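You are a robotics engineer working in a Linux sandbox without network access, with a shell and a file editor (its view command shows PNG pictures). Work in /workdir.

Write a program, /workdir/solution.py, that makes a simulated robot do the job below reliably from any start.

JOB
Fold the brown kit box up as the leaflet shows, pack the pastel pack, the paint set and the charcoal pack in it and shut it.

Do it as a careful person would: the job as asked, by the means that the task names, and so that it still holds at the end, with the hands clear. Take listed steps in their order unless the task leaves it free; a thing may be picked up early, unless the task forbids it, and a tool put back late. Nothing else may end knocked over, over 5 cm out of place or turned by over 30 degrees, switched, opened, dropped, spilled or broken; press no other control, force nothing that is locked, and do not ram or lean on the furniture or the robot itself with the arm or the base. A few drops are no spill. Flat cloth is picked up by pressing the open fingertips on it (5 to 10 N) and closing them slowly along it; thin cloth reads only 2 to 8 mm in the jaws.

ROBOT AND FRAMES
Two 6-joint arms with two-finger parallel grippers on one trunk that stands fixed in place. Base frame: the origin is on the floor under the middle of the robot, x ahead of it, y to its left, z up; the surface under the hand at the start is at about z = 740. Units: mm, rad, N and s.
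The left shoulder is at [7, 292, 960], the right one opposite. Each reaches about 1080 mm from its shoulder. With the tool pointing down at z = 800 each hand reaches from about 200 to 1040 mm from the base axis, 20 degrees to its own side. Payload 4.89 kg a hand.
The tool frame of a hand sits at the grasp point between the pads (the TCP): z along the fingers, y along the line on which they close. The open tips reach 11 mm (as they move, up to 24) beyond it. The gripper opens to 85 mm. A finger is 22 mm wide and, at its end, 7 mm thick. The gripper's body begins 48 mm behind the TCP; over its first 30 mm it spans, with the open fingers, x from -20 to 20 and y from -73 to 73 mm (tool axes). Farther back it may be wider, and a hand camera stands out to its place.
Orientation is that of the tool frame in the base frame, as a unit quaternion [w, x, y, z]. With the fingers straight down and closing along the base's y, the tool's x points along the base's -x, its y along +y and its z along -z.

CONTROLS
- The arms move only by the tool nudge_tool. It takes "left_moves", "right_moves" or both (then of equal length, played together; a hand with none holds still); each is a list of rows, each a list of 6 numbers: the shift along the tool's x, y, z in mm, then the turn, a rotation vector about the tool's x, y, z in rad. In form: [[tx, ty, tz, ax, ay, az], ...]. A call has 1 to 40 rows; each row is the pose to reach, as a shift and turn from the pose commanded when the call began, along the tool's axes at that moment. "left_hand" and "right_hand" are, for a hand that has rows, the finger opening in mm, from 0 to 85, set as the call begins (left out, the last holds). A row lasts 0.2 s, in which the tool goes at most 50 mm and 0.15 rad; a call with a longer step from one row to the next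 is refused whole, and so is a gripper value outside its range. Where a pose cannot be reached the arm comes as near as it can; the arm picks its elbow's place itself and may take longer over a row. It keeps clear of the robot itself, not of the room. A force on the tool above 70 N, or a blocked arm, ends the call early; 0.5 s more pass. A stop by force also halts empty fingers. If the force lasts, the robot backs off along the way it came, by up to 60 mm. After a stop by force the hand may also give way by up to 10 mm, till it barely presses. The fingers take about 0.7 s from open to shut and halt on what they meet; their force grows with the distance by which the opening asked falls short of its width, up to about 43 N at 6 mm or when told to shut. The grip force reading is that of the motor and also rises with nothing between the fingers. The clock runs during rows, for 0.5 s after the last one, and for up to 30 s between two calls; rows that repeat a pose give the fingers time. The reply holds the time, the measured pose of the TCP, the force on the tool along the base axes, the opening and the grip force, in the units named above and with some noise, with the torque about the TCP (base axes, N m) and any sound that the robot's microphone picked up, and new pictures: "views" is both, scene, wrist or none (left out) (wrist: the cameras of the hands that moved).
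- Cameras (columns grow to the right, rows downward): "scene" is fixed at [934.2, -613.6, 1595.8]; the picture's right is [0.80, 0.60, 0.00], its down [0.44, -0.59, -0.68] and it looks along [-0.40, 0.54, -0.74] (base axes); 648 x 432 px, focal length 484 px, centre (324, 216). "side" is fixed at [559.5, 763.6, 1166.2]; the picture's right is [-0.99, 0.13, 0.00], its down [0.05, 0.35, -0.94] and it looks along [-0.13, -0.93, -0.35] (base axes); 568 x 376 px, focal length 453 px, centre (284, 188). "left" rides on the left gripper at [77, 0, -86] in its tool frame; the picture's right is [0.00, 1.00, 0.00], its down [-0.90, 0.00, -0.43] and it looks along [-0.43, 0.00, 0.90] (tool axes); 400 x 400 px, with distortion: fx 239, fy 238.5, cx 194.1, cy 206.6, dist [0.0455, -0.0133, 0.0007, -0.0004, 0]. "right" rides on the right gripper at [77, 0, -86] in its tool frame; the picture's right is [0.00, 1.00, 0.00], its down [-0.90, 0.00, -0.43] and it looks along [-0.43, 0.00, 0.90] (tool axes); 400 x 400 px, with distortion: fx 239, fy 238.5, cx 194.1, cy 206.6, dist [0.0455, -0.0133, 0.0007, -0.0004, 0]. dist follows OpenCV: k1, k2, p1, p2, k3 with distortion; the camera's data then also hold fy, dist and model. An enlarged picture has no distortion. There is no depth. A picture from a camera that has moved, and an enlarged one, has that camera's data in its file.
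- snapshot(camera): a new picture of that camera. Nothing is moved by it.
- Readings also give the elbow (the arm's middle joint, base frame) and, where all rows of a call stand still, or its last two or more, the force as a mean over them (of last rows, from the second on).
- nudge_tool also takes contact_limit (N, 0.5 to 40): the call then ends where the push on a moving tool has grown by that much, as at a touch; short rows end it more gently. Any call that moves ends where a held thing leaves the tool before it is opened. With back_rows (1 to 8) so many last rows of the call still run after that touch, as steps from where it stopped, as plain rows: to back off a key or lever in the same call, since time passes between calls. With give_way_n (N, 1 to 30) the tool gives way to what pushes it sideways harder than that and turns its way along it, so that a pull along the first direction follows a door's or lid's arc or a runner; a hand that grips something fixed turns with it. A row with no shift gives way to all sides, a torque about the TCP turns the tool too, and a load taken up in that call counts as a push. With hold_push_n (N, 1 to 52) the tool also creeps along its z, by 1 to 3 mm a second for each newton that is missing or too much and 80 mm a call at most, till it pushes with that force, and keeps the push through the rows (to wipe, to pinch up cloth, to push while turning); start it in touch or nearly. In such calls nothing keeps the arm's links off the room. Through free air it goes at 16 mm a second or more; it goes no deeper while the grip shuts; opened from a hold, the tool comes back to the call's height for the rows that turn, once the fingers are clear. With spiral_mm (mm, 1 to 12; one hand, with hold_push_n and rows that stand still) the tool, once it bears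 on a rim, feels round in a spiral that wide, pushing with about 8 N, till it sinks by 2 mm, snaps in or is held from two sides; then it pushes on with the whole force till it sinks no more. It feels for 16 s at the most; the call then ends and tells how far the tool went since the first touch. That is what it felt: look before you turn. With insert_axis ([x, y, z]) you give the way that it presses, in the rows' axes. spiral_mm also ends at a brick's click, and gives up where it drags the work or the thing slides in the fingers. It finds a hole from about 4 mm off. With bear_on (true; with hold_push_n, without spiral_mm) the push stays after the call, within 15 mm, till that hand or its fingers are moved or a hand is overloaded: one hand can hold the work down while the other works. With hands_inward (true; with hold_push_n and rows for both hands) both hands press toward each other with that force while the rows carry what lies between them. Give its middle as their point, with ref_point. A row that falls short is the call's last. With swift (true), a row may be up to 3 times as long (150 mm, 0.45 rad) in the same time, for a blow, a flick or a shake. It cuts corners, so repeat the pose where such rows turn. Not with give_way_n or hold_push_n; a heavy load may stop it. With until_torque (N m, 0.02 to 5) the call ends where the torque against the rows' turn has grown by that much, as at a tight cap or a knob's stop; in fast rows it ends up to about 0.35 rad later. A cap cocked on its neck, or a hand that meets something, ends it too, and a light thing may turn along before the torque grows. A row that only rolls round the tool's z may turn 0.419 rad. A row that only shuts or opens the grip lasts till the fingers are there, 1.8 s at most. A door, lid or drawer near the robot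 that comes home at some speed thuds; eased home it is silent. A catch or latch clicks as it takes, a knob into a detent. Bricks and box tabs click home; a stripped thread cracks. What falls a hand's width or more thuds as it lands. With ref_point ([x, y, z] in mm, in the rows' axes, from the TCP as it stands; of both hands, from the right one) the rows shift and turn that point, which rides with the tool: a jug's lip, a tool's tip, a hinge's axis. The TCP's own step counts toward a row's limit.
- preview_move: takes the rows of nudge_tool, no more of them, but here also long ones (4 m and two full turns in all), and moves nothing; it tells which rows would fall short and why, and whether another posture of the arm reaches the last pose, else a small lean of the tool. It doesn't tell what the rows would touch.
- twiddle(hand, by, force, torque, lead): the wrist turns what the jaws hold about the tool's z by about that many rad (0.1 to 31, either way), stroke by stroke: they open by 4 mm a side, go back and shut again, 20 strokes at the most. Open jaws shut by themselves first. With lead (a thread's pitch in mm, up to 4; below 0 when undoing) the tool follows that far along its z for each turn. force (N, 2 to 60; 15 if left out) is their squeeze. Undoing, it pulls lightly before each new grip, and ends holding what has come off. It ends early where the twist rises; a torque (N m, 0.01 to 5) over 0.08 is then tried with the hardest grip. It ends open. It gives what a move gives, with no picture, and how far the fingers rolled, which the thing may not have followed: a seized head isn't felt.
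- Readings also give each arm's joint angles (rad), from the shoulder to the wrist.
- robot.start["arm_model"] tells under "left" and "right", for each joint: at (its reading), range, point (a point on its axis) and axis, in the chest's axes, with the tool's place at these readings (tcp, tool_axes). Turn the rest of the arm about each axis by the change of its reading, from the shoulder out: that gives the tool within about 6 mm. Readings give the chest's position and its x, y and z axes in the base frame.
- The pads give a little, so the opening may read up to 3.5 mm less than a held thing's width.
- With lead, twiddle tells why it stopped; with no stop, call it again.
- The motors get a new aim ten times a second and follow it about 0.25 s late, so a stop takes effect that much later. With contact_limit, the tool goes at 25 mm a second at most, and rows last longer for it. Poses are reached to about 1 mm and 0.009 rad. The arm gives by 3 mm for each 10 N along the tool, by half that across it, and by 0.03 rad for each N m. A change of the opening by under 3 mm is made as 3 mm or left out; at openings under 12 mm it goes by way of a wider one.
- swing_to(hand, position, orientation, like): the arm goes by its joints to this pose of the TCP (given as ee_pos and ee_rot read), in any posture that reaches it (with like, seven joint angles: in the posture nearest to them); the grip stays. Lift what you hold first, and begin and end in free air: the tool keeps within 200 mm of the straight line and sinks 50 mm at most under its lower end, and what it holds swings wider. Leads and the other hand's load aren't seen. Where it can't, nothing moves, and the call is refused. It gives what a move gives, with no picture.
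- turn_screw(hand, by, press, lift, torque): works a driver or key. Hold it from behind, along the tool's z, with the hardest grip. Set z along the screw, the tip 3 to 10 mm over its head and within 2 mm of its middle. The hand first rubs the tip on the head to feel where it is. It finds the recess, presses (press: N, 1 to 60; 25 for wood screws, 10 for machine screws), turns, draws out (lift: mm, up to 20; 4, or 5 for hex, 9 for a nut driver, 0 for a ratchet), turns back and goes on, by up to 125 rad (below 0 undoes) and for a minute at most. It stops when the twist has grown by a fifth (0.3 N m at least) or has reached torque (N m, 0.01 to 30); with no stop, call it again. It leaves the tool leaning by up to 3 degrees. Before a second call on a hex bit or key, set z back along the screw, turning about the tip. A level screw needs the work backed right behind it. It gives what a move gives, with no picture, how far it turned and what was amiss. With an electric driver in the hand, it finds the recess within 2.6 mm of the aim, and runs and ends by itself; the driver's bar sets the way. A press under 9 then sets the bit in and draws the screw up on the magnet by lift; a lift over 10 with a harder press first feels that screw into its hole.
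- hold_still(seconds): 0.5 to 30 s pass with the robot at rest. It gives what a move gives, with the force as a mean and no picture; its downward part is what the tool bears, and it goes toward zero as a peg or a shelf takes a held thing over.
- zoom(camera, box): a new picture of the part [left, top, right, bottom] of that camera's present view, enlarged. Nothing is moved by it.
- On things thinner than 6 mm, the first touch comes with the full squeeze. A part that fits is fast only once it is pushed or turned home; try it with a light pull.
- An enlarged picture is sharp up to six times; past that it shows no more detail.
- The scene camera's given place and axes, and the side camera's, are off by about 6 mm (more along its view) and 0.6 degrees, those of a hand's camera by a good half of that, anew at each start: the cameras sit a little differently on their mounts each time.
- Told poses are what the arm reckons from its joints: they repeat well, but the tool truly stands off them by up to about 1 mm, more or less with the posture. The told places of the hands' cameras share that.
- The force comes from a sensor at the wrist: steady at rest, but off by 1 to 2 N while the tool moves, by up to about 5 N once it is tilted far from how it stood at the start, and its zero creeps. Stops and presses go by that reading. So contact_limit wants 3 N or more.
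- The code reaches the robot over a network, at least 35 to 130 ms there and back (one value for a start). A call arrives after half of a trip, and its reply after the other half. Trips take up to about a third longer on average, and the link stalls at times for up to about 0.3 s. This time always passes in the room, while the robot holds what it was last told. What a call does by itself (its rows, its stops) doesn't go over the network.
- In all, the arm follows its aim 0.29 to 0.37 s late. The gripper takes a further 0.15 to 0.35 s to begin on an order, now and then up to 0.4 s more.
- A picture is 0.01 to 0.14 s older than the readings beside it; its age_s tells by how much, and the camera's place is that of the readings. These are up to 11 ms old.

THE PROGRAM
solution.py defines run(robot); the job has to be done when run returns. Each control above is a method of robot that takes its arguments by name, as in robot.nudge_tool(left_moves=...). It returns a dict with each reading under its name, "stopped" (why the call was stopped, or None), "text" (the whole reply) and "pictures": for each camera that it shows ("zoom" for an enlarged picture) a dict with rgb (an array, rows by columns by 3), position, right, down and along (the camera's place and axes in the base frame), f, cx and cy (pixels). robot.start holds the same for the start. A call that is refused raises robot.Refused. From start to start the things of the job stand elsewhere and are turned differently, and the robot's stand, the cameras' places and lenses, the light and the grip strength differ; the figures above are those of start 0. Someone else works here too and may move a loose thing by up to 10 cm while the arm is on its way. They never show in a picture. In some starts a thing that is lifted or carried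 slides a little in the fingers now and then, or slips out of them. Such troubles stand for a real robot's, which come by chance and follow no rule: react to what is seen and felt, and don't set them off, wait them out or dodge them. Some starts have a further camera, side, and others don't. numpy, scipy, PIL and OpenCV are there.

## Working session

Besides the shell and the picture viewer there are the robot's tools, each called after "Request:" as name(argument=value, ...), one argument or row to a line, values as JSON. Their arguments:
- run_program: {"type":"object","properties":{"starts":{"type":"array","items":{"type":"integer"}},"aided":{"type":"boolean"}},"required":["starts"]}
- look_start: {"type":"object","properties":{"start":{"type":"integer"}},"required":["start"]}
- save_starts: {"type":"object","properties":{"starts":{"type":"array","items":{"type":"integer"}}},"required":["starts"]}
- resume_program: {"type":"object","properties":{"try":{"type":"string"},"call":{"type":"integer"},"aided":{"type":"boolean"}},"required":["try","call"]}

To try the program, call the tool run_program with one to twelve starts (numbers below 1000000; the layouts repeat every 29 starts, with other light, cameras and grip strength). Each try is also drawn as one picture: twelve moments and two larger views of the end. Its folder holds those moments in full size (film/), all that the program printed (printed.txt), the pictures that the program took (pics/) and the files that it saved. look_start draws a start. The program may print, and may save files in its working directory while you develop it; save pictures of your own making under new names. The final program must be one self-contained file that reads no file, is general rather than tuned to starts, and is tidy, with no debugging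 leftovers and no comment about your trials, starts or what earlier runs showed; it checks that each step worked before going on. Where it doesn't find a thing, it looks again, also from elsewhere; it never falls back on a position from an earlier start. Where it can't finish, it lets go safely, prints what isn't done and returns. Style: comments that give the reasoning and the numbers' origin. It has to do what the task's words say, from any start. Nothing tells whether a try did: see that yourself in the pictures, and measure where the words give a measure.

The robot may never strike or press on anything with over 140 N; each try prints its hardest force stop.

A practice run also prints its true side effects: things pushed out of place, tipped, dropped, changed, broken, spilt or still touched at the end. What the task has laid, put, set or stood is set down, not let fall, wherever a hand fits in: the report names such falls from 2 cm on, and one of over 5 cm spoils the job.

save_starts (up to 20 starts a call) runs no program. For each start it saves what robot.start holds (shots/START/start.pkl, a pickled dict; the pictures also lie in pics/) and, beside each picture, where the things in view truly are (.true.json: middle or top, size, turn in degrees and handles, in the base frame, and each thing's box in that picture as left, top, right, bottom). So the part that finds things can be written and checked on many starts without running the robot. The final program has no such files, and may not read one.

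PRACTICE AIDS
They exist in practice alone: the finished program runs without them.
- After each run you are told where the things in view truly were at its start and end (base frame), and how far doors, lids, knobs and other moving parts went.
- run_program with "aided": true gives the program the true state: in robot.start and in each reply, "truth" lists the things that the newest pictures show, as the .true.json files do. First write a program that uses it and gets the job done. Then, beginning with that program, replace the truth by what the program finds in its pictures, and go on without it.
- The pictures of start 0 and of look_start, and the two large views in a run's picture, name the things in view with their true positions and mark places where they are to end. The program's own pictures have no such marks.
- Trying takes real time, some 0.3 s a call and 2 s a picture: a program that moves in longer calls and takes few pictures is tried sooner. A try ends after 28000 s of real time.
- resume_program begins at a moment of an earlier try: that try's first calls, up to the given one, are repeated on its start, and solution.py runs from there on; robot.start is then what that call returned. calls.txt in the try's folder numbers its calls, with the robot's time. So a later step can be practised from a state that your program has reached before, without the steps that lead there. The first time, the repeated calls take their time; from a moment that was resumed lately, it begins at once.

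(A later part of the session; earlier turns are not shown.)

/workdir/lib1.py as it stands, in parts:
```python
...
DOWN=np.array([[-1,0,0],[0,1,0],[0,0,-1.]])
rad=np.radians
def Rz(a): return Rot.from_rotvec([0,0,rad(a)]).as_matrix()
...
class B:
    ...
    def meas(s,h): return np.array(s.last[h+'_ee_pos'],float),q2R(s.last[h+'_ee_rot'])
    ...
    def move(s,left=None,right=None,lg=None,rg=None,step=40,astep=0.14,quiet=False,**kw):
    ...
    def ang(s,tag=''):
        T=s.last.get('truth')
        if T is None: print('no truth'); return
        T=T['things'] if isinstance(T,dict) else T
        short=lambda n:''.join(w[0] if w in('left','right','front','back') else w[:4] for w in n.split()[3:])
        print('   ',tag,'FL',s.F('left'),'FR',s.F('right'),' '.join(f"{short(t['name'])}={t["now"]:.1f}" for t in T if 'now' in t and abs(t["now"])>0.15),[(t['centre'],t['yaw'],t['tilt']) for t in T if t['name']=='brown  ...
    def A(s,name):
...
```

Request:
run_program(
  starts=[5],
  aided=true,
)

```text
start 5: the program ran to its end; ended at 91 s after 34 calls; force stops 0; side effects: kit box is still touched; kit box left side is still touched; picture: runs/013_start5/film.png
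truly, at the start (base frame, mm): brown kit box middle [457.0, -26.0, 741.0], turned -90.0 degrees; pastel pack middle [366.0, 190.0, 749.0], turned -136.0 degrees; brown kit box inside top [458.0, -26.0, 742.0], turned -90.0 degrees; paint set middle [394.0, -314.0, 748.0], turned -43.0 degrees; charcoal pack middle [509.0, -335.0, 748.0], turned 11.0 degrees; brown kit box left lid wing middle [639.0, 77.0, 741.0], turned to 0.0 degrees (shut 90.0, open 0.0); leaflet middle [854.0, -24.0, 873.0], turned -95.0 degrees; brown kit box lid middle [636.0, -26.0, 741.0], turned to -0.0 degrees (shut 90.0, open 0.0); brown kit box lid flap middle [719.0, -26.0, 741.0], turned to -0.0 degrees (shut 90.0, open 0.0); brown kit box left back ear middle [548.0, 86.0, 741.0], turned to 0.0 degrees (shut 90.0, open 0.0); brown kit box back wall middle [548.0, -26.0, 741.0], turned to -0.0 degrees (shut 90.0, open 0.0); brown kit box right back ear middle [547.0, -138.0, 741.0], turned to 0.0 degrees (shut 90.0, open 0.0); brown kit box right lid wing middle [639.0, -128.0, 741.0], turned to 0.0 degrees (shut 90.0, open 0.0); brown kit box right side middle [457.0, -138.0, 741.0], turned to -0.0 degrees (shut 90.0, open 0.0); brown kit box left side middle [457.0, 87.0, 741.0], turned to -0.0 degrees (shut 90.0, open 0.0); brown kit box right front ear middle [365.0, -138.0, 741.0], turned to -0.0 degrees (shut 90.0, open 0.0)
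truly, at the end (base frame, mm): brown kit box middle [458.0, -26.0, 741.0], turned -90.0 degrees; pastel pack middle [366.0, 190.0, 749.0], turned -136.0 degrees; brown kit box inside top [459.0, -26.0, 742.0], turned -90.0 degrees; paint set middle [394.0, -314.0, 748.0], turned -43.0 degrees; charcoal pack middle [509.0, -335.0, 748.0], turned 11.0 degrees; brown kit box left side middle [458.0, 60.0, 768.0], turned to 90.9 degrees (shut 90.0, open 0.0); brown kit box right side middle [458.0, -139.0, 741.0], turned to 0.0 degrees (shut 90.0, open 0.0); brown kit box left front ear middle [372.0, 76.0, 768.0], turned to -34.0 degrees (shut 90.0, open 0.0); brown kit box left back ear middle [544.0, 76.0, 767.0], turned to -34.5 degrees (shut 90.0, open 0.0); brown kit box right back ear middle [549.0, -138.0, 741.0], turned to 0.0 degrees (shut 90.0, open 0.0); brown kit box right front ear middle [367.0, -138.0, 741.0], turned to -0.0 degrees (shut 90.0, open 0.0); brown kit box front wall middle [367.0, -26.0, 741.0], turned to -0.0 degrees (shut 90.0, open 0.0); brown kit box back wall middle [549.0, -26.0, 741.0], turned to 0.0 degrees (shut 90.0, open 0.0); brown kit box wall top middle [338.0, -26.0, 741.0], turned to -0.0 degrees (shut 90.0, open 0.0); brown kit box inner wall middle [310.0, -26.0, 741.0], turned to -0.0 degrees (shut 90.0, open 0.0); brown kit box right lid wing middle [640.0, -128.0, 741.0], turned to 0.0 degrees (shut 90.0, open 0.0)
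truly, parts that move: brown kit box left lid wing turns from 90 (shut) to 0 (open) degrees: 0 at the start, 0 to 0 on the way, 0 at the end; brown kit box lid turns from 90 (shut) to 0 (open) degrees: -0 at the start, -0 to -0 on the way, -0 at the end; brown kit box lid flap turns from 90 (shut) to 0 (open) degrees: -0 at the start, -0 to -0 on the way, -0 at the end; brown kit box left back ear turns from 90 (shut) to 0 (open) degrees: 0 at the start, -69.5 to 0 on the way, -34.5 at the end; brown kit box back wall turns from 90 (shut) to 0 (open) degrees: -0 at the start, -0 to -0 on the way, 0 at the end; brown kit box right back ear turns from 90 (shut) to 0 (open) degrees: 0 at the start, 0 to 0 on the way, 0 at the end; brown kit box right lid wing turns from 90 (shut) to 0 (open) degrees: 0 at the start, 0 to 0 on the way, 0 at the end; brown kit box right side turns from 90 (shut) to 0 (open) degrees: -0 at the start, -0 to -0 on the way, 0 at the end
0, -26.0, 741.0], -90.0, 0)]
    15 FL [-0.1  8.7  0.3] FR [-3.7 -4.3 19.3] lside=13.9 [([457.0, -26.0, 741.0], -90.0, 0)]
    20 FL [-0.2  8.3  0.7] FR [-3.3 -4.5 19.4] lside=19.3 [([457.0, -26.0, 741.0], -90.0, 0)]
    25 FL [1.2 8.  1.7] FR [-3.3 -4.8 19.3] lside=25.0 [([458.0, -26.0, 741.0], -90.0, 0)]
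    30 FL [-0.4  7.6  2.2] FR [-3.2 -4.7 19.3] lside=30.2 [([458.0, -26.0, 741.0], -90.0, 0)]
    35 FL [2.2 8.1 3.2] FR [-3.  -4.7 19.4] lside=35.8 [([458.0, -26.0, 741.0], -90.0, 0)]
    40 FL [1.3 6.4 2.6] FR [-3.3 -4.8 19.7] lside=40.5 [([458.0, -26.0, 741.0], -90.0, 0)]
    45 FL [0.8 5.8 3. ] FR [-3.  -4.8 19.5] lside=44.2 [([458.0, -26.0, 741.0], -90.0, 0)]
    50 FL [-0.2  7.   4.4] FR [-2.8 -4.6 18.9] lside=47.7 [([458.0, -26.0, 741.0], -90.0, 0)]
    55 FL [0.8 7.6 6.4] FR [-3.  -5.  19.2] lside=51.0 [([458.0, -26.0, 741.0], -90.0, 0)]
    60 FL [0.5 2.7 1.1] FR [-2.8 -4.6 19.1] lside=58.5 [([458.0, -26.0, 741.0], -90.0, 0)]
    75 FL [0.3 1.9 0.9] FR [-2.9 -4.4 19.2] lside=75.2 [([458.0, -26.0, 741.0], -90.0, 0)]
      back 45 FL [0.1 0.5 0.4] FR [-2.6 -4.6 19.2] lside=47.1 [([458.0, -26.0, 741.0], -90.0, 0)]
    90 FL [0.  1.3 0.1] FR [-1.1 -2.3 19. ] lside=90.4 [([458.0, -26.0, 741.0], -90.0, 0)]
      back 45 FL [ 0.5 -0.1  0.4] FR [-1.1 -2.1 19.1] lside=47.6 [([458.0, -26.0, 741.0], -90.0, 0)]
    105 FL [-0.1  1.9  0.2] FR [-1.3 -2.1 18.8] lside=104.7 [([458.0, -26.0, 741.0], -90.0, 0)]
      back 45 FL [0.  0.2 0.5] FR [-1.  -1.7 19. ] lside=53.4 [([458.0, -26.0, 741.0], -90.0, 0)]
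    120 FL [0.2 1.  1.4] FR [-1.1 -1.6 18.7] lside=120.1 [([458.0, -26.0, 741.0], -90.0, 0)]
      back 45 FL [0.6 0.6 0.3] FR [-1.1 -1.6 19. ] lside=62.4 [([458.0, -26.0, 741.0], -90.0, 0)]
    135 FL [0.3 1.3 0.8] FR [-1.  -1.4 18.7] lside=135.2 [([458.0, -26.0, 741.0], -90.0, 0)]
      back 60 FL [0.6 0.  0.1] FR [-0.7 -1.7 18.4] lside=71.8 [([458.0, -26.0, 741.0], -90.0, 0)]
    150 FL [0.8 6.  5.3] FR [-1.8 -2.5 21.3] lside=147.0 lfear=-19.4 lbear=-19.3 [([458.0, -26.0, 741.0], -90.0, 0)]
      back 75 FL [0.3 0.2 0. ] FR [-1.5 -1.9 18.8] lside=80.3 lfear=-6.6 lbear=-6.6 [([458.0, -26.0, 741.0], -90.0, 0)]
    165 FL [-1.1  4.7  6. ] FR [-1.6 -2.4 21.3] lside=161.7 lfear=-69.4 lbear=-69.5 [([458.0, -26.0, 741.0], -90.0, 0)]
      back 90 FL [0.1 0.1 0.2] FR [-1.1 -1.7 18.8] lside=90.8 lfear=-34.0 lbear=-34.5 [([458.0, -26.0, 741.0], -90.0, 0)]
     FL [0.2 0.3 0.1] FR [-0.7 -1.5 19.2] lside=90.9 lfear=-34.0 lbear=-34.5 [([458.0, -26.0, 741.0], -90.0, 0)]
```

```bash
cd /workdir; cat > lib2.py <<'E'
def tip_len(g): return -33.1+np.sqrt(57**2-(g/2-6)**2)
def unit(a): return np.array([np.cos(rad(a)),np.sin(rad(a)),0.])
Z=np.array([0,0,1.])
OTHER={'left':'right','right':'left'}
SG={'left':1,'right':-1}
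class W(B):
    def frame(s):
        T={t['name']:t for t in s.last['truth']}
        if 'brown kit box' not in T: print('NO BOX'); return
        t=T['brown kit box']; s.O=np.array(t['centre'][:2]+[740.]); s.yaw=t['yaw']+90; s.Rb=Rz(s.yaw)
    def ori(s,cam,toward=0,lean=0):
        return s.Rb@Rot.from_rotvec(np.cross(Z,unit(toward))*rad(lean)).as_matrix()@Rz(cam-180)@DOWN
    def at(s,p,R,x=0,y=0,g=0): return (s.O+s.Rb@np.array(p,float)-R@[x,y,tip_len(g)],R)
    def where(s,h,x=0,y=0,g=0):
        p,R=s.meas(h); return s.Rb.T@(p+R@[x,y,tip_len(g)]-s.O)
    def go(s,h,w,g=None,**kw):
        kw.setdefault('quiet',True)
        r=s.move(**{h:w,h[0]+'g':g},**kw)
        e=np.linalg.norm(s.meas(h)[0]-s.cmd[h][0])
        if (r['stopped'] and 'contact_limit' not in kw) or (e>4 and 'hold_push_n' not in kw): print('   !!',h,'err',e.round(1),r['text'].split('\n')[-1][:200])
        if 'sound' in r['text'] or 'click' in r['text']: print('   sound:',[l for l in r['text'].split('\n') if 'sound' in l or 'click' in l])
        return r
    def up(s,h,z=880,g=None):
        p,R=s.cmd[h]
        if p[2]<z: s.go(h,(np.r_[p[:2],z],R),g)
    def travel(s,h,pose,g=None,z=880):
        p,R=s.cmd[h]; z=max(z,pose[0][2])
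        w=[(np.r_[p[:2],max(z,p[2])],R)]
        rv=Rot.from_matrix(R.T@pose[1]).as_rotvec()
        if np.linalg.norm(rv)>2.0: w.append((np.r_[(p[:2]+pose[0][:2])/2,max(z,p[2])],s.ori(180)))
        s.go(h,w+[(np.r_[pose[0][:2],z],pose[1])],g)
        s.go(h,pose)
    def press(s,h,uv,toward,lean=22,cam=None,f=20):
        R=s.ori(90*SG[h] if cam is None else cam,toward,lean)
        s.travel(h,s.at([*uv,10],R),0)
        s.go(h,[s.cmd[h]]*3,hold_push_n=f,bear_on=True,insert_axis=[float(x) for x in R.T@-Z])
        s.cmd[h]=s.meas(h)
    def park(s,h):
        s.travel(h,(np.array([430,330*SG[h],950.]),DOWN))
    def fold(s,h,P,ddeg,L,peak,cam=None,r=38,push=3,log=False):
        P=np.array([*P,0.]); d=unit(ddeg); cam=ddeg if cam is None else cam
        R=s.ori(cam,ddeg+180,2); x=-11 if cam==ddeg else 11
        TT=lambda a,z:s.at(P+d*a+Z*z,R,x=x)
        s.travel(h,TT(L+6,6),0)
        s.go(h,TT(L+6,-6),contact_limit=4,step=2)
        z=s.where(h,x=x)[2]
        s.go(h,[TT(L+6,z-1),TT(L-push,z-1),TT(L-push,z-1)],step=2); s.ang('edge')
        def C(th):
            a=rad(th)
            if th<=90:
                o=np.interp(th,[0,40,90],[0,0,L-r]); pu=np.interp(th,[0,35,55],[push,push,-0.8])
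                return TT(L*np.cos(a)-pu,z+L*np.sin(a)-o)
            return TT(r*np.cos(a)+0.8*np.sin(a),z+0.8+r*np.sin(a)-0.8*np.cos(a))
        s.go(h,[C(t) for t in np.arange(0,31,2)]); s.ang('30')
        s.go(h,[C(t) for t in np.arange(32,61,2)]+[C(t) for t in np.arange(65,peak,5)]+[C(peak)]*2); s.ang('peak')
        return C
    def ear(s,h,e,gend=8,side=78):
        # e=-1 front, +1 back; work in the side's frame: a along u from ear hinge (outwards), n inwards normal, t up the side
        sg=SG[h]; R=s.ori(180,90*sg,90-side)
        t=np.array([0,sg*np.cos(rad(side)),np.sin(rad(side))]); n=np.array([0,-sg*np.sin(rad(side)),np.cos(rad(side))])
        Hh=np.array([e*62.4,sg*86,0.8]); A=np.array([e,0,0.])
        def F(a,nn,g,hh=22): return s.at(Hh+A*a+n*(nn-g/2)+t*hh,R,g=g)   # inner finger's pad face
        g=60
        s.travel(h,F(42,-22,g),g)
        s.go(h,[F(42,-10,g),F(40,5,g),F(34,20,g),F(22,30,g),F(8,33,g),F(-6,30,g),F(-18,24,g)],step=5); s.ang('swept')
        s.go(h,F(-24,20,40),40,step=5)
        s.go(h,[F(-24,gend/2,gend)]*4,gend,step=5); s.ang('pinch')
        s.go(h,[F(-24,20,40)]*3,40)
        s.go(h,F(-24,20,40,75),step=20); s.ang('ear')
E
cat lib1.py lib2.py > solution.py; cat >> solution.py <<'E'
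def run(robot):
    b=W(robot); b.frame()
    b.move(left=b.at([0,120,200],b.ori(180)),right=b.at([0,-120,200],b.ori(180)),lg=0,rg=0,views='both',quiet=True)
    for h in H:
        sg=SG[h]
        b.press(OTHER[h],(0,-35*sg),-90*sg)
        C=b.fold(h,(0,86*sg),90*sg,53.3,143)
        b.go(h,[C(t) for t in range(140,59,-10)]); b.ang('rest')
        if h=='left':
            b.go(h,[C(t) for t in range(60,141,10)]+[C(143)]); robot.hold_still(seconds=20)
        else:
            for k in range(3): b.go(h,[C(t) for t in range(60,141,10)]+[C(143)]*2+[C(t) for t in range(140,59,-10)])
            b.go(h,[C(t) for t in range(60,141,10)]+[C(143)]*2)
        b.ang('peak2')
        b.go(h,[C(t) for t in range(140,59,-10)]); b.ang('rest2')
        b.park(OTHER[h]) if h=='left' else b.park(h)
    for h in ('right','left'):
        sg=SG[h]
        if h=='left': b.park('right'); b.park('left'); b.press(OTHER[h],(0,-35*sg),-90*sg)
        for e in (-1,1): b.ear(h,e)
    b.park('left'); b.park('right')
    robot.snapshot(camera='side')
E
```

```text
(no output)
```

Request:
run_program(
  starts=[5],
  aided=true,
)

```text
start 5: the program ran to its end; ended at 203 s after 73 calls; force stops 0; side effects: none; picture: runs/014_start5/film.png
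truly, at the start (base frame, mm): brown kit box middle [457.0, -26.0, 741.0], turned -90.0 degrees; pastel pack middle [366.0, 190.0, 749.0], turned -136.0 degrees; brown kit box inside top [458.0, -26.0, 742.0], turned -90.0 degrees; paint set middle [394.0, -314.0, 748.0], turned -43.0 degrees; charcoal pack middle [509.0, -335.0, 748.0], turned 11.0 degrees; brown kit box left lid wing middle [639.0, 77.0, 741.0], turned to 0.0 degrees (shut 90.0, open 0.0); leaflet middle [854.0, -24.0, 873.0], turned -95.0 degrees; brown kit box lid middle [636.0, -26.0, 741.0], turned to -0.0 degrees (shut 90.0, open 0.0); brown kit box lid flap middle [719.0, -26.0, 741.0], turned to -0.0 degrees (shut 90.0, open 0.0); brown kit box left back ear middle [548.0, 86.0, 741.0], turned to 0.0 degrees (shut 90.0, open 0.0); brown kit box back wall middle [548.0, -26.0, 741.0], turned to -0.0 degrees (shut 90.0, open 0.0); brown kit box right back ear middle [547.0, -138.0, 741.0], turned to 0.0 degrees (shut 90.0, open 0.0); brown kit box right lid wing middle [639.0, -128.0, 741.0], turned to 0.0 degrees (shut 90.0, open 0.0); brown kit box right side middle [457.0, -138.0, 741.0], turned to -0.0 degrees (shut 90.0, open 0.0); brown kit box left side middle [457.0, 87.0, 741.0], turned to -0.0 degrees (shut 90.0, open 0.0); brown kit box right front ear middle [365.0, -138.0, 741.0], turned to -0.0 degrees (shut 90.0, open 0.0)
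truly, at the end (base frame, mm): brown kit box middle [449.0, -26.0, 741.0], turned -82.0 degrees; pastel pack middle [434.0, 137.0, 749.0], turned -140.0 degrees; brown kit box inside top [451.0, -26.0, 742.0], turned -82.0 degrees; paint set middle [394.0, -314.0, 748.0], turned -43.0 degrees; charcoal pack middle [509.0, -335.0, 748.0], turned 11.0 degrees; brown kit box right side middle [463.0, -119.0, 767.0], turned to 73.8 degrees (shut 90.0, open 0.0); brown kit box right front ear middle [398.0, -99.0, 774.0], turned to 91.1 degrees (shut 90.0, open 0.0); brown kit box right back ear middle [552.0, -106.0, 766.0], turned to -1.1 degrees (shut 90.0, open 0.0); brown kit box left side middle [437.0, 65.0, 767.0], turned to 76.7 degrees (shut 90.0, open 0.0); brown kit box left back ear middle [526.0, 78.0, 767.0], turned to 0.1 degrees (shut 90.0, open 0.0); brown kit box left front ear middle [381.0, 28.0, 773.0], turned to 94.0 degrees (shut 90.0, open 0.0); brown kit box left lid wing middle [615.0, 101.0, 741.0], turned to 0.0 degrees (shut 90.0, open 0.0); brown kit box front wall middle [359.0, -39.0, 741.0], turned to 0.2 degrees (shut 90.0, open 0.0); brown kit box wall top middle [331.0, -43.0, 741.0], turned to 0.2 degrees (shut 90.0, open 0.0); brown kit box inner wall middle [302.0, -47.0, 741.0], turned to -0.1 degrees (shut 90.0, open 0.0); brown kit box right lid wing middle [644.0, -102.0, 741.0], turned to 0.0 degrees (shut 90.0, open 0.0)
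truly, parts that move: brown kit box left lid wing turns from 90 (shut) to 0 (open) degrees: 0 at the start, 0 to 0 on the way, 0 at the end; brown kit box lid turns from 90 (shut) to 0 (open) degrees: -0 at the start, -0.1 to -0 on the way, -0 at the end; brown kit box lid flap turns from 90 (shut) to 0 (open) degrees: -0 at the start, -0 to -0 on the way, -0 at the end; brown kit box left back ear turns from 90 (shut) to 0 (open) degrees: 0 at the start, -9.7 to 8.2 on the way, 0.1 at the end; brown kit box back wall turns from 90 (shut) to 0 (open) degrees: -0 at the start, -0 to 0.2 on the way, 0 at the end; brown kit box right back ear turns from 90 (shut) to 0 (open) degrees: 0 at the start, -11.1 to 0 on the way, -1.1 at the end; brown kit box right lid wing turns from 90 (shut) to 0 (open) degrees: 0 at the start, 0 to 0 on the way, 0 at the end; brown kit box right side turns from 90 (shut) to 0 (open) degrees: -0 at the start, -0 to 143.8 on the way, 73.8 at the end
axes: [[1.0, 0.0, 0.0], [0.0, 1.0, 0.0], [0.0, 0.0, 1.0]]
   !! left err 7.5 chest axes: [[1.0, 0.0, 0.0004], [0.0, 1.0, 0.0], [-0.0004, 0.0, 1.0]]
   !! left err 5.5 chest axes: [[1.0, 0.0, 0.0006], [0.0, 1.0, -0.0001], [-0.0006, 0.0001, 1.0]]
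   !! left err 6.5 chest axes: [[1.0, 0.0, 0.0004], [0.0, 1.0, 0.0], [-0.0004, 0.0, 1.0]]
    swept FL [-1.9 -1.7  2.8] FR [-2.9 -0.5 19.4] lfear=143.5 lside=78.5 rside=74.0 rfear=91.3 rbear=-1.1 walltop=0.3 lbear=-0.8 [([458.0, -26.0, 741.0], -90.0, 0)]
   !! left err 6.9 chest axes: [[1.0, 0.0, 0.0004], [0.0, 1.0, 0.0], [-0.0004, 0.0, 1.0]]
    pinch FL [-1.5 -3.4 11. ] FR [-2.4  0.2 19.4] lfear=172.0 lside=76.9 rside=74.0 rfear=91.2 rbear=-1.1 walltop=0.3 lbear=-0.8 [([458.0, -25.0, 741.0], -90.0, 0)]
   !! left err 4.8 chest axes: [[1.0, 0.0, 0.0004], [0.0, 1.0, -0.0001], [-0.0004, 0.0001, 1.0]]
   !! left err 7.9 chest axes: [[1.0, 0.0, 0.0004], [0.0, 1.0, 0.0], [-0.0004, 0.0, 1.0]]
    ear FL [-0.2 -0.2 -0.8] FR [-2.5  0.1 19.4] rside=74.0 rfear=91.2 lfear=95.6 lside=71.1 rbear=-1.1 walltop=0.3 lbear=-0.8 [([458.0, -25.0, 741.0], -90.0, 0)]
   !! left err 7.2 chest axes: [[1.0, 0.0, 0.0003], [0.0, 1.0, 0.0], [-0.0003, 0.0, 1.0]]
   !! left err 6.8 chest axes: [[1.0, 0.0, 0.0004], [0.0, 1.0, 0.0], [-0.0004, 0.0, 1.0]]
    swept FL [2.  0.1 3.9] FR [-6.  -2.8 20.3] lbear=1.4 rside=73.8 rfear=91.1 lside=87.3 rbear=-1.1 fwall=0.2 lfear=94.0 walltop=0.2 [([449.0, -26.0, 741.0], -82.0, 0)]
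   !! left err 6.3 chest axes: [[1.0, 0.0, 0.0004], [0.0, 1.0, 0.0], [-0.0004, 0.0, 1.0]]
   !! left err 7.9 chest axes: [[1.0, 0.0, 0.0005], [0.0, 1.0, -0.0001], [-0.0005, 0.0001, 1.0]]
    pinch FL [0.2 4.2 1.3] FR [-5.7 -2.7 20.2] lbear=8.2 rside=73.8 lside=76.0 rfear=91.1 rbear=-1.1 fwall=0.2 lfear=94.0 walltop=0.2 [([449.0, -26.0, 741.0], -82.0, 0)]
   !! left err 5.9 chest axes: [[1.0, 0.0, 0.0005], [0.0, 1.0, 0.0], [-0.0005, 0.0, 1.0]]
   !! left err 7.6 chest axes: [[1.0, 0.0, 0.0004], [0.0, 1.0, 0.0], [-0.0004, 0.0, 1.0]]
    ear FL [-0.1 -0.4 -0.1] FR [-5.4 -2.1 20. ] rside=73.8 rfear=91.1 lside=76.7 rbear=-1.1 fwall=0.2 lfear=94.0 walltop=0.2 [([449.0, -26.0, 741.0], -82.0, 0)]
   !! left err 7.0 chest axes: [[1.0, 0.0, 0.0004], [0.0, 1.0, 0.0], [-0.0004, 0.0, 1.0]]
   !! left err 7.1 chest axes: [[1.0, 0.0, 0.0004], [0.0, 1.0, 0.0], [-0.0004, 0.0, 1.0]]
   !! right err 5.6 chest axes: [[1.0, 0.0, 0.0], [0.0, 1.0, 0.0], [0.0, 0.0, 1.0]]
   !! right err 5.7 chest axes: [[1.0, 0.0, 0.0], [0.0, 1.0, 0.0], [0.0, 0.0, 1.0]]
```

```bash
cd /workdir; sed 's/chest axes.*//' runs/014_start5/printed.txt | cut -c1-170 | head -60; ls runs/014_start5/pics
```

```text
    edge FL [0.2 9.9 4.4] FR [-3.4 -1.7 19.3]  [([457.0, -26.0, 741.0], -90.0, 0)]
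    30 FL [0.4 9.6 3. ] FR [-0.7 -3.  18.6] lside=30.7 [([457.0, -26.0, 741.0], -90.0, 0)]
    peak FL [0.5 2.7 3.6] FR [-0.5 -2.9 19. ] lside=141.4 lbear=-6.5 lfear=-6.6 [([457.0, -26.0, 741.0], -90.0, 0)]
    rest FL [ 0.4 -0.1  0.3] FR [-1.  -2.9 19.4] lside=73.1 lfear=-0.9 lbear=-0.9 [([457.0, -26.0, 741.0], -90.0, 0)]
    peak2 FL [-0.1  3.4  3.8] FR [-0.3 -2.6 19.3] lside=141.7 lfear=-6.6 lbear=-6.6 [([457.0, -26.0, 741.0], -90.0, 0)]
    rest2 FL [ 0.6  0.2 -0.2] FR [ 0.  -2.5 18.9] lside=85.0 lbear=-0.8 lfear=-0.8 [([457.0, -26.0, 741.0], -90.0, 0)]
   !! right err 6.0 
   !! right err 6.1 
   !! right err 6.6 
   !! right err 5.7 
    edge FL [-1.9  1.5 20.6] FR [-0.6 -9.   8.8] lside=84.9 lbear=-0.8 lfear=-0.8 [([457.0, -26.0, 741.0], -90.0, 0)]
    30 FL [-2.   2.7 20.7] FR [  1.4 -10.1   3.2] lside=84.9 rside=28.5 lbear=-0.8 lfear=-0.8 [([457.0, -26.0, 741.0], -90.0, 0)]
    peak FL [-2.2  2.  20.6] FR [-1.1 -4.8  3.5] rside=143.6 lside=84.9 rfear=-10.8 rbear=-10.7 lbear=-0.8 lfear=-0.8 [([458.0, -26.0, 741.0], -90.0, 0)]
    rest FL [-2.1  1.9 20.7] FR [ 0.2  1.  -0.1] lside=84.9 rside=74.2 lbear=-0.8 rfear=-0.8 lfear=-0.8 rbear=-0.8 [([458.0, -26.0, 741.0], -90.0, 0)]
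    peak2 FL [-1.8  1.5 20.4] FR [ 0.  -5.3  3.1] rside=143.8 lside=84.9 rfear=-11.2 rbear=-11.1 lbear=-0.8 lfear=-0.8 [([458.0, -26.0, 741.0], -90.0, 0)]
    rest2 FL [-1.6  1.3 20.8] FR [-0.3  0.5 -0.4] lside=84.9 rside=81.6 lbear=-0.8 rfear=-0.7 lfear=-0.8 rbear=-0.7 [([458.0, -26.0, 741.0], -90.0, 0)]
    swept FL [-1.1  0.8 20.6] FR [-1.2  0.3  0.5] rfear=139.4 lside=84.9 rside=78.8 lbear=-0.8 lfear=-0.8 walltop=0.3 rbear=-0.7 [([458.0, -26.0, 741.0], -90.0, 0)]
    pinch FL [-1.1  0.7 20.3] FR [-1.7  1.1  0.3] rfear=172.0 rside=74.7 lside=84.9 lbear=-0.8 lfear=-0.8 walltop=0.3 rbear=-0.7 [([458.0, -26.0, 741.0], -90.0, 0)]
    ear FL [-0.9 -0.1 20.2] FR [0.1 0.1 0. ] lside=84.9 rfear=92.3 rside=68.7 lbear=-0.8 lfear=-0.8 walltop=0.3 rbear=-0.7 [([458.0, -26.0, 741.0], -90.0, 0)]
    swept FL [-1.  -0.4 20.2] FR [0.7 0.1 0.3] rside=65.1 lside=84.9 rbear=-1.1 lbear=-0.8 lfear=-0.8 rfear=91.3 walltop=0.3 [([458.0, -26.0, 741.0], -90.0, 0)]
    pinch FL [-0.8 -0.5 20.3] FR [ 0.6  0.  -0.2] rside=74.0 lside=84.9 rbear=-1.1 lbear=-0.8 lfear=-0.8 rfear=91.3 walltop=0.3 [([458.0, -26.0, 741.0], -90.0, 0)]
    ear FL [-0.6 -0.3 19.9] FR [ 0.3 -0.2 -0.3] lside=84.9 rside=74.0 rbear=-1.1 lbear=-0.8 lfear=-0.8 rfear=91.3 walltop=0.3 [([458.0, -26.0, 741.0], -90.0, 0)]
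   !! left err 7.4 
   !! left err 7.4 
   !! left err 7.5 
   !! left err 5.5 
   !! left err 6.5 
    swept FL [-1.9 -1.7  2.8] FR [-2.9 -0.5 19.4] lfear=143.5 lside=78.5 rside=74.0 rfear=91.3 rbear=-1.1 walltop=0.3 lbear=-0.8 [([458.0, -26.0, 741.0], -90.0, 0)]
   !! left err 6.9 
    pinch FL [-1.5 -3.4 11. ] FR [-2.4  0.2 19.4] lfear=172.0 lside=76.9 rside=74.0 rfear=91.2 rbear=-1.1 walltop=0.3 lbear=-0.8 [([458.0, -25.0, 741.0], -90.0, 0)]
   !! left err 4.8 
   !! left err 7.9 
    ear FL [-0.2 -0.2 -0.8] FR [-2.5  0.1 19.4] rside=74.0 rfear=91.2 lfear=95.6 lside=71.1 rbear=-1.1 walltop=0.3 lbear=-0.8 [([458.0, -25.0, 741.0], -90.0, 0)]
   !! left err 7.2 
   !! left err 6.8 
    swept FL [2.  0.1 3.9] FR [-6.  -2.8 20.3] lbear=1.4 rside=73.8 rfear=91.1 lside=87.3 rbear=-1.1 fwall=0.2 lfear=94.0 walltop=0.2 [([449.0, -26.0, 741.0], -82.0, 0)]
   !! left err 6.3 
   !! left err 7.9 
    pinch FL [0.2 4.2 1.3] FR [-5.7 -2.7 20.2] lbear=8.2 rside=73.8 lside=76.0 rfear=91.1 rbear=-1.1 fwall=0.2 lfear=94.0 walltop=0.2 [([449.0, -26.0, 741.0], -82.0, 0)]
   !! left err 5.9 
   !! left err 7.6 
    ear FL [-0.1 -0.4 -0.1] FR [-5.4 -2.1 20. ] rside=73.8 rfear=91.1 lside=76.7 rbear=-1.1 fwall=0.2 lfear=94.0 walltop=0.2 [([449.0, -26.0, 741.0], -82.0, 0)]
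   !! left err 7.0 
   !! left err 7.1 
   !! right err 5.6 
   !! right err 5.7 
000_left.json
000_left.png
000_right.json
000_right.png
000_scene.json
000_scene.png
000_side.json
000_side.png
001_left.json
001_left.png
001_right.json
001_right.png
001_scene.json
001_scene.png
097_side.json
097_side.png
```

View /workdir/runs/014_start5/film.png

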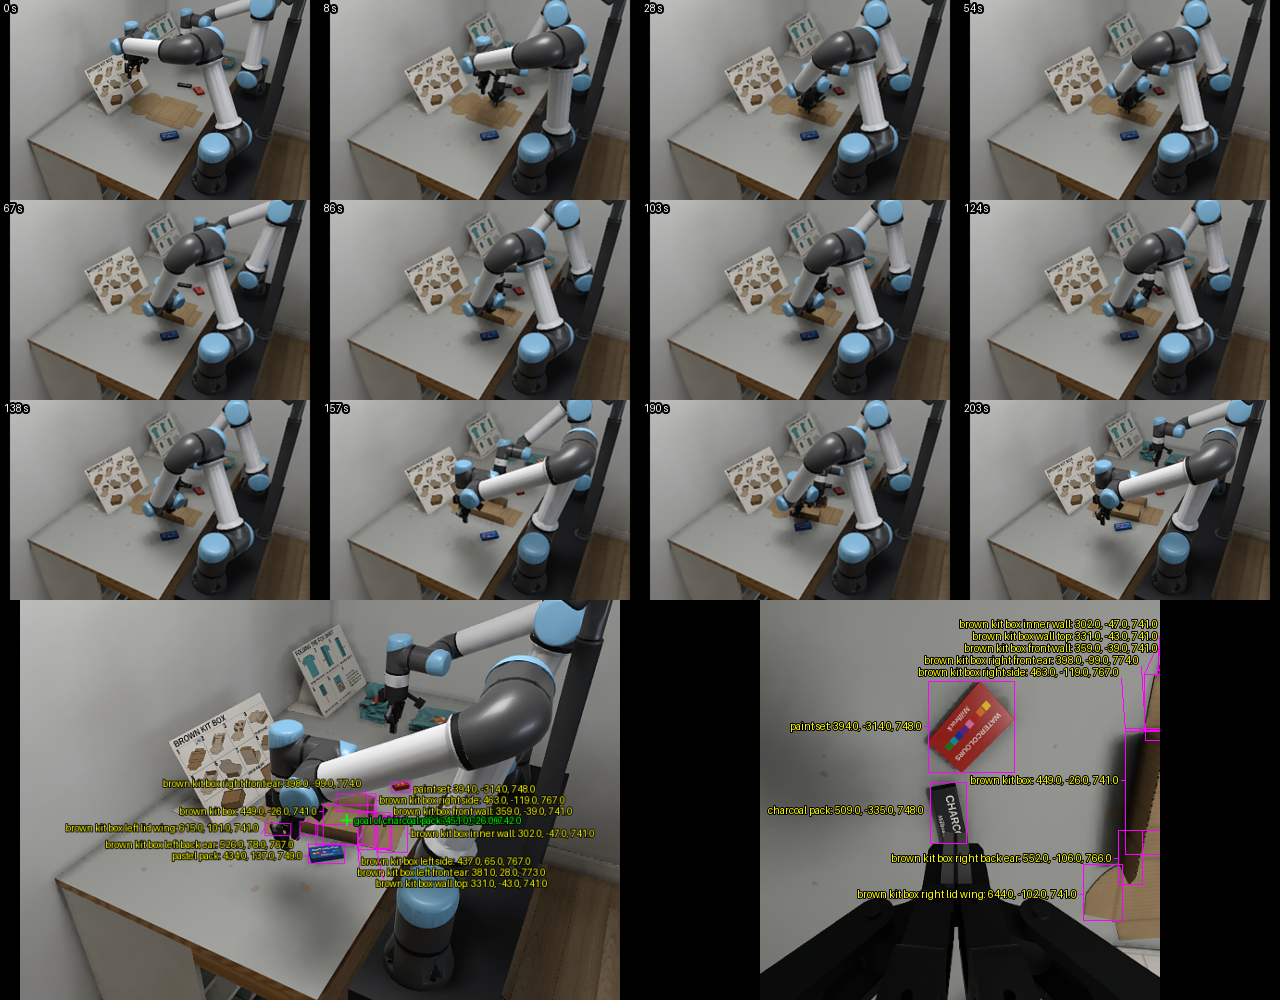

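```bash
cd /workdir; python3 - <<'E'
s=open('lib1.py').read()
s=s.replace("""        print('   ',tag,'FL',s.F('left'),'FR',s.F('right'),' '.join(f"{short(t['name'])}={t["now"]:.1f}" for t in T if 'now' in t and abs(t["now"])>0.15),[(t['centre'],t['yaw'],t['tilt']) for t in T if t['name']=='brown kit box'])""",
"""        seen=s.__dict__.setdefault('seen',{}); out=[]
        for t in sorted(T,key=lambda t:t['name']):
            if 'now' in t and abs(t['now']-seen.get(t['name'],0))>1.4: seen[t['name']]=t['now']; out.append(f"{short(t['name'])}={t['now']:.0f}")
            if 'yaw' in t and 'centre' in t:
                c=np.r_[t['centre'],t['yaw'],t.get('tilt',0)]
                if np.abs(c-seen.setdefault(t['name'],c)).max()>1.5: seen[t['name']]=c; out.append(f"{t['name']}@{c}")
        print(' ',tag,f"t{s.last['time']:.0f} L",s.F('left').round(0),'R',s.F('right').round(0),*out)""")
open('lib1.py','w').write(s)
s=open('lib2.py').read()
a=s.index('    def frame'); b=s.index('    def ori')
s=s[:a]+'''    def frame(s):
        T={t['name'][14:]:t for t in s.last['truth'] if t['name'].startswith('brown')}
        t=T['']; s.O=np.array(t['centre'][:2]+[740.]); s.yaw=t['yaw']+90
        M={'left side':(0,86),'right side':(0,-86),'front wall':(-64.7,0),'back wall':(64.7,0)}
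        A=[(0,0)];Bq=[t['centre'][:2]]
        if abs(T.get('back wall',{'now':9})['now'])<2 and abs(T.get('lid',{'now':9})['now'])<2: M.update({'lid':(117.6,0),'lid flap':(239.6,0),'left lid wing':(179.1,82.6),'right lid wing':(179.1,-82.6)})
        for k,v in M.items():
            if k in T: A.append(v);Bq.append(T[k]['pivot'][:2])
        A=np.array(A)@[1,1j];Bq=np.array(Bq)@[1,1j]
        r=np.sum((Bq-Bq.mean())*np.conj(A-A.mean())); r/=abs(r); o=Bq.mean()-r*A.mean()
        s.O=np.array([o.real,o.imag,740.]); s.yaw=np.degrees(np.angle(r)); s.Rb=Rz(s.yaw)
'''+s[b:]
a=s.index('    def go'); b=s.index('    def park')
s=s[:a]+'''    def go(s,h,w,g=None,free=False,**kw):
        kw.setdefault('quiet',True)
        r=s.move(**{h:w,h[0]+'g':g},**kw)
        e=np.linalg.norm(s.meas(h)[0]-s.cmd[h][0])
        extra=[l for l in r['text'].split('\\n') if not l.startswith(('time','left','right','chest','truth'))]
        if extra and 'contact_limit' not in kw or e>4 and 'hold_push_n' not in kw: print('   !!',h,'err',e.round(1),str(extra)[:250])
        if free and e>1.5: s.cmd[h]=s.meas(h)
        return r
    def up(s,h,z=880,g=None):
        p,R=s.cmd[h]
        if p[2]<z: s.go(h,(np.r_[p[:2],z],R),g,free=True)
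    def travel(s,h,pose,g=None,z=880,back=40):
        s.up(h,z)
        p,R=s.cmd[h]; pre=pose[0]-pose[1][:,2]*back; z=max(z,pre[2])
        w=[]
        rv=Rot.from_matrix(R.T@pose[1]).as_rotvec()
        if np.linalg.norm(rv)>2.0: w.append((np.r_[(p[:2]+pre[:2])/2,max(z,p[2])],s.ori(180)))
        s.go(h,w+[(np.r_[pre[:2],z],pose[1])],g,free=True)
        s.go(h,[(pre,pose[1]),pose],step=25)
    def press(s,h,uv,toward,lean=22,cam=None,f=25):
        R=s.ori(90*SG[h] if cam is None else cam,toward,lean)
        s.travel(h,s.at([*uv,10],R),0,back=0)
        s.go(h,[s.cmd[h]]*3,hold_push_n=f,bear_on=True,insert_axis=[float(x) for x in R.T@-Z])
        s.cmd[h]=(s.meas(h)[0]-Z*0.3*f,R)
'''+s[b:]
a=s.index('    def ear')
s=s[:a]+'''    def dwell(s,t): s.last=s.r.hold_still(seconds=t)
    def ear(s,h,e,gend=8,side=82):
        sg=SG[h]; R=s.ori(180,90*sg,90-side)
        t=np.array([0,sg*np.cos(rad(side)),np.sin(rad(side))]); n=np.array([0,-sg*np.sin(rad(side)),np.cos(rad(side))])
        Hh=np.array([e*62.4,sg*86,0.8]); A=np.array([e,0,0.])
        def F(a,nn,g,hh=22): return s.at(Hh+A*a+n*(nn-g/2)+t*hh,R,g=g)   # inner finger's pad face
        g=45
        s.travel(h,F(42,-36,g),g)
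        s.go(h,[F(42,-10,g),F(40,5,g),F(34,20,g),F(22,30,g),F(8,33,g),F(-6,32,g),F(-16,30,g)],step=6); s.ang('swept')
        s.go(h,[F(-20,28,30)]*2,30,step=5)
        s.go(h,[F(-24,16,18)]*2,18,step=5)
        s.go(h,[F(-24,gend-1,gend)]*4,gend,step=5); s.ang('pinch')
        s.go(h,[F(-22,18,20)]*2,20)
        s.go(h,[F(-20,33,35)]*2,35)
        s.go(h,F(-20,33,35,75),step=20); s.ang('ear')
    def edge_lift(s,h,e,peak=70,r=44,push=2.5,dwell=4,vv=86):
        sg=SG[h]
        def C(th,v=vv-push,dz=0):
            R=s.ori(90*sg,90*sg,np.interp(th,[0,15,50],[-2,-2,10]))
            return s.at([e*(64.7+r*np.cos(rad(th))),sg*v,z+dz+r*np.sin(rad(th))],R,x=-11)
        z=0
        s.travel(h,C(0,vv+6,6),0)
        s.go(h,C(0,vv+6,-6),contact_limit=4,step=2)
        z=s.where(h,x=-11)[2]
        s.go(h,[C(0,vv+6,-1),C(0,dz=-1),C(0,dz=-1)],step=2); s.ang('edge')
        s.go(h,[C(t) for t in np.arange(0,31,3)]); s.ang('30')
        s.go(h,[C(t) for t in np.arange(33,peak+1,3)]); s.ang('peak')
        s.dwell(dwell)
        s.go(h,[C(t) for t in np.arange(peak,39,-6)]+[C(40,vv+10)]); s.ang('rest')
'''
open('lib2.py','w').write(s)
E
cat lib1.py lib2.py > solution.py; cat >> solution.py <<'E'
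def run(robot):
    b=W(robot); b.frame()
    b.move(left=b.at([0,200,200],b.ori(180)),right=b.at([0,-120,200],b.ori(180)),lg=0,rg=0,views='both',quiet=True); b.frame()
    for h in H:
        sg=SG[h]
        b.press(OTHER[h],(0,-35*sg),-90*sg)
        C=b.fold(h,(0,86*sg),90*sg,53.3,143); b.dwell(12)
        b.go(h,[C(t) for t in range(140,59,-10)]); b.ang('rest')
        if h=='left': b.park('right')
    for h in ('right','left'):
        sg=SG[h]
        if h=='left': b.park('right'); b.park('left'); b.press(OTHER[h],(0,-35*sg),-90*sg)
        for e in (-1,1): b.ear(h,e)
    b.park('left')
    b.press('right',(-30,-25),-70)
    b.edge_lift('left',-1)
    b.park('left'); b.park('right')
    b.last=robot.snapshot(camera='side')
E
```

```text
(no output)
```

Request:
run_program(
  starts=[2],
  aided=true,
)

```text
start 2: the program ran to its end; ended at 228 s after 97 calls; force stops 1, the hardest at 70 N; side effects: none; picture: runs/015_start2/film.png
truly, at the start (base frame, mm): brown kit box middle [425.0, -108.0, 741.0], turned -73.0 degrees; pastel pack middle [359.0, 138.0, 749.0], turned -92.0 degrees; brown kit box inside top [426.0, -108.0, 742.0], turned -73.0 degrees; paint set middle [342.0, -332.0, 748.0], turned 124.0 degrees; charcoal pack middle [499.0, -355.0, 748.0], turned -172.0 degrees; brown kit box left lid wing middle [568.0, 44.0, 741.0], turned to 0.0 degrees (shut 90.0, open 0.0); brown kit box lid middle [595.0, -55.0, 741.0], turned to -0.0 degrees (shut 90.0, open 0.0); brown kit box left back ear middle [478.0, 26.0, 741.0], turned to 0.0 degrees (shut 90.0, open 0.0); brown kit box back wall middle [512.0, -81.0, 741.0], turned to -0.0 degrees (shut 90.0, open 0.0); brown kit box lid flap middle [675.0, -30.0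, 741.0], turned to -0.0 degrees (shut 90.0, open 0.0); brown kit box left side middle [391.0, 0.0, 741.0], turned to -0.0 degrees (shut 90.0, open 0.0); brown kit box right lid wing middle [629.0, -152.0, 741.0], turned to 0.0 degrees (shut 90.0, open 0.0); brown kit box right back ear middle [545.0, -188.0, 741.0], turned to 0.0 degrees (shut 90.0, open 0.0); brown kit box right side middle [458.0, -216.0, 741.0], turned to -0.0 degrees (shut 90.0, open 0.0); leaflet middle [860.0, -158.0, 873.0], turned -108.0 degrees; brown kit box left front ear middle [304.0, -28.0, 741.0], turned to -0.0 degrees (shut 90.0, open 0.0)
truly, at the end (base frame, mm): brown kit box middle [420.0, -90.0, 741.0], turned -74.0 degrees; pastel pack middle [359.0, 138.0, 749.0], turned -92.0 degrees; brown kit box inside top [421.0, -90.0, 742.0], turned -74.0 degrees; paint set middle [342.0, -332.0, 748.0], turned 124.0 degrees; charcoal pack middle [499.0, -355.0, 748.0], turned -172.0 degrees; brown kit box right front ear middle [358.0, -201.0, 767.0], turned to -0.4 degrees (shut 90.0, open 0.0); brown kit box right side middle [445.0, -175.0, 767.0], turned to 84.7 degrees (shut 90.0, open 0.0); brown kit box right back ear middle [532.0, -149.0, 767.0], turned to 0.8 degrees (shut 90.0, open 0.0); brown kit box front wall middle [333.0, -116.0, 741.0], turned to 0.0 degrees (shut 90.0, open 0.0); brown kit box wall top middle [305.0, -124.0, 741.0], turned to 0.2 degrees (shut 90.0, open 0.0); brown kit box inner wall middle [278.0, -132.0, 741.0], turned to 0.6 degrees (shut 90.0, open 0.0); brown kit box right lid wing middle [624.0, -137.0, 741.0], turned to 0.0 degrees (shut 90.0, open 0.0); brown kit box back wall middle [508.0, -64.0, 741.0], turned to -0.0 degrees (shut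 90.0, open 0.0); brown kit box left back ear middle [475.0, 43.0, 742.0], turned to 1.1 degrees (shut 90.0, open 0.0); brown kit box left lid wing middle [566.0, 60.0, 741.0], turned to 0.1 degrees (shut 90.0, open 0.0); brown kit box left side middle [388.0, 18.0, 741.0], turned to 0.0 degrees (shut 90.0, open 0.0)
truly, parts that move: brown kit box left lid wing turns from 90 (shut) to 0 (open) degrees: 0 at the start, 0 to 0.1 on the way, 0.1 at the end; brown kit box lid turns from 90 (shut) to 0 (open) degrees: -0 at the start, -0 to -0 on the way, -0 at the end; brown kit box left back ear turns from 90 (shut) to 0 (open) degrees: 0 at the start, 0 to 1.3 on the way, 1.1 at the end; brown kit box back wall turns from 90 (shut) to 0 (open) degrees: -0 at the start, -0 to -0 on the way, -0 at the end; brown kit box lid flap turns from 90 (shut) to 0 (open) degrees: -0 at the start, -0 to -0 on the way, -0 at the end; brown kit box left side turns from 90 (shut) to 0 (open) degrees: -0 at the start, -0 to -0 on the way, 0 at the end; brown kit box right lid wing turns from 90 (shut) to 0 (open) degrees: 0 at the start, 0 to 0 on the way, 0 at the end; brown kit box right back ear turns from 90 (shut) to 0 (open) degrees: 0 at the start, -9.5 to 0.8 on the way, 0.8 at the end
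. 0.] R [-5.  1. 24.]
   !! left err 0.8 ['stops so far: 1, the hardest at 70 N']
   !! left err 1.0 ['stops so far: 1, the hardest at 70 N']
   !! left err 1.0 ['stops so far: 1, the hardest at 70 N']
  pinch t161 L [1. 0. 0.] R [-4.  1. 24.]
   !! left err 0.7 ['stops so far: 1, the hardest at 70 N']
   !! left err 0.9 ['stops so far: 1, the hardest at 70 N']
   !! left err 0.8 ['stops so far: 1, the hardest at 70 N']
  ear t165 L [0. 1. 0.] R [-4.  0. 24.]
   !! left err 0.9 ['stops so far: 1, the hardest at 70 N']
   !! left err 0.8 ['stops so far: 1, the hardest at 70 N']
   !! left err 1.0 ['stops so far: 1, the hardest at 70 N']
   !! left err 1.2 ['stops so far: 1, the hardest at 70 N']
  swept t175 L [1. 0. 0.] R [-3.  0. 24.]
   !! left err 0.8 ['stops so far: 1, the hardest at 70 N']
   !! left err 0.7 ['stops so far: 1, the hardest at 70 N']
   !! left err 0.7 ['stops so far: 1, the hardest at 70 N']
  pinch t179 L [0. 0. 0.] R [-3.  1. 24.]
   !! left err 0.8 ['stops so far: 1, the hardest at 70 N']
   !! left err 0.7 ['stops so far: 1, the hardest at 70 N']
   !! left err 0.4 ['stops so far: 1, the hardest at 70 N']
  ear t183 L [0. 0. 0.] R [-3.  0. 24.]
   !! left err 0.7 ['stops so far: 1, the hardest at 70 N']
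   !! left err 1.0 ['stops so far: 1, the hardest at 70 N']
   !! left err 1.5 ['stops so far: 1, the hardest at 70 N']
   !! right err 0.6 ['stops so far: 1, the hardest at 70 N']
   !! right err 1.3 ['stops so far: 1, the hardest at 70 N']
   !! right err 0.9 ['stops so far: 1, the hardest at 70 N']
   !! right err 4.9 ['stops so far: 1, the hardest at 70 N']
   !! left err 0.8 ['stops so far: 1, the hardest at 70 N']
   !! left err 0.7 ['stops so far: 1, the hardest at 70 N']
   !! left err 1.0 ['stops so far: 1, the hardest at 70 N']
  edge t203 L [0. 2. 2.] R [-4.  0. 25.]
   !! left err 1.1 ['stops so far: 1, the hardest at 70 N']
  30 t206 L [0. 1. 0.] R [-4.  1. 24.]
   !! left err 0.7 ['stops so far: 1, the hardest at 70 N']
  peak t209 L [-0.  1.  0.] R [-4.  1. 25.]
   !! left err 0.9 ['stops so far: 1, the hardest at 70 N']
  rest t216 L [0. 0. 0.] R [-4.  1. 24.]
   !! left err 0.2 ['stops so far: 1, the hardest at 70 N']
   !! left err 1.1 ['stops so far: 1, the hardest at 70 N']
   !! left err 0.8 ['stops so far: 1, the hardest at 70 N']
   !! right err 0.7 ['stops so far: 1, the hardest at 70 N']
   !! right err 0.9 ['stops so far: 1, the hardest at 70 N']
   !! right err 1.1 ['stops so far: 1, the hardest at 70 N']
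```

```bash
cd /workdir; grep -v "\['stops so far: 1, the hardest at 70 N'\]" runs/015_start2/printed.txt | cut -c1-330 | head -30
```

```text
  edge t18 L [-3.  6.  5.] R [-5.  0. 25.]
  30 t22 L [ 0.  1. -0.] R [-4.  0. 25.]
  peak t29 L [0. 1. 0.] R [-4.  0. 25.]
  rest t44 L [-0.  0.  0.] R [-3. -0. 24.]
  edge t65 L [-2.  1. 26.] R [  2. -10.   2.]
  30 t69 L [-2.  2. 26.] R [ 4. -9.  3.] rside=31
  peak t76 L [-2.  4. 26.] R [-0. -4.  4.] rbear=-7 rfear=-7 rside=142
  rest t91 L [-1.  3. 26.] R [ 0. -0.  0.] rbear=-1 rfear=-1 rside=85
   !! right err 0.0 ['stops so far: 1, the hardest at 70 N', 'stopped in row 18 (left hand): the force on the tool passed its limit at 70 N (the readings are from after the stop); the commanded pose is now the measured one']
  swept t102 L [0. 1. 1.] R [ 0. -1.  1.] brown kit box@[ 423. -104.  741.  -74.    0.] rside=130
  pinch t107 L [0. 1. 2.] R [-0. -0.  0.] brown kit box@[ 425. -101.  741.  -73.    0.] rside=108
  ear t111 L [0. 1. 2.] R [ 0. -0. -0.] brown kit box@[424. -97. 741. -74.   0.] rside=85
  swept t121 L [-1.  2.  2.] R [ 1. -1.  0.] brown kit box@[419. -91. 741. -74.   0.] rbear=1 rside=123
  pinch t125 L [-0.  1.  2.] R [-0. -1.  0.] rside=89
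  ear t129 L [0. 1. 2.] R [-0. -0. -0.] rside=85
  swept t156 L [0. 1. 0.] R [-5.  1. 24.]
  pinch t161 L [1. 0. 0.] R [-4.  1. 24.]
  ear t165 L [0. 1. 0.] R [-4.  0. 24.]
  swept t175 L [1. 0. 0.] R [-3.  0. 24.]
  pinch t179 L [0. 0. 0.] R [-3.  1. 24.]
  ear t183 L [0. 0. 0.] R [-3.  0. 24.]
  edge t203 L [0. 2. 2.] R [-4.  0. 25.]
  30 t206 L [0. 1. 0.] R [-4.  1. 24.]
  peak t209 L [-0.  1.  0.] R [-4.  1. 25.]
  rest t216 L [0. 0. 0.] R [-4.  1. 24.]
```

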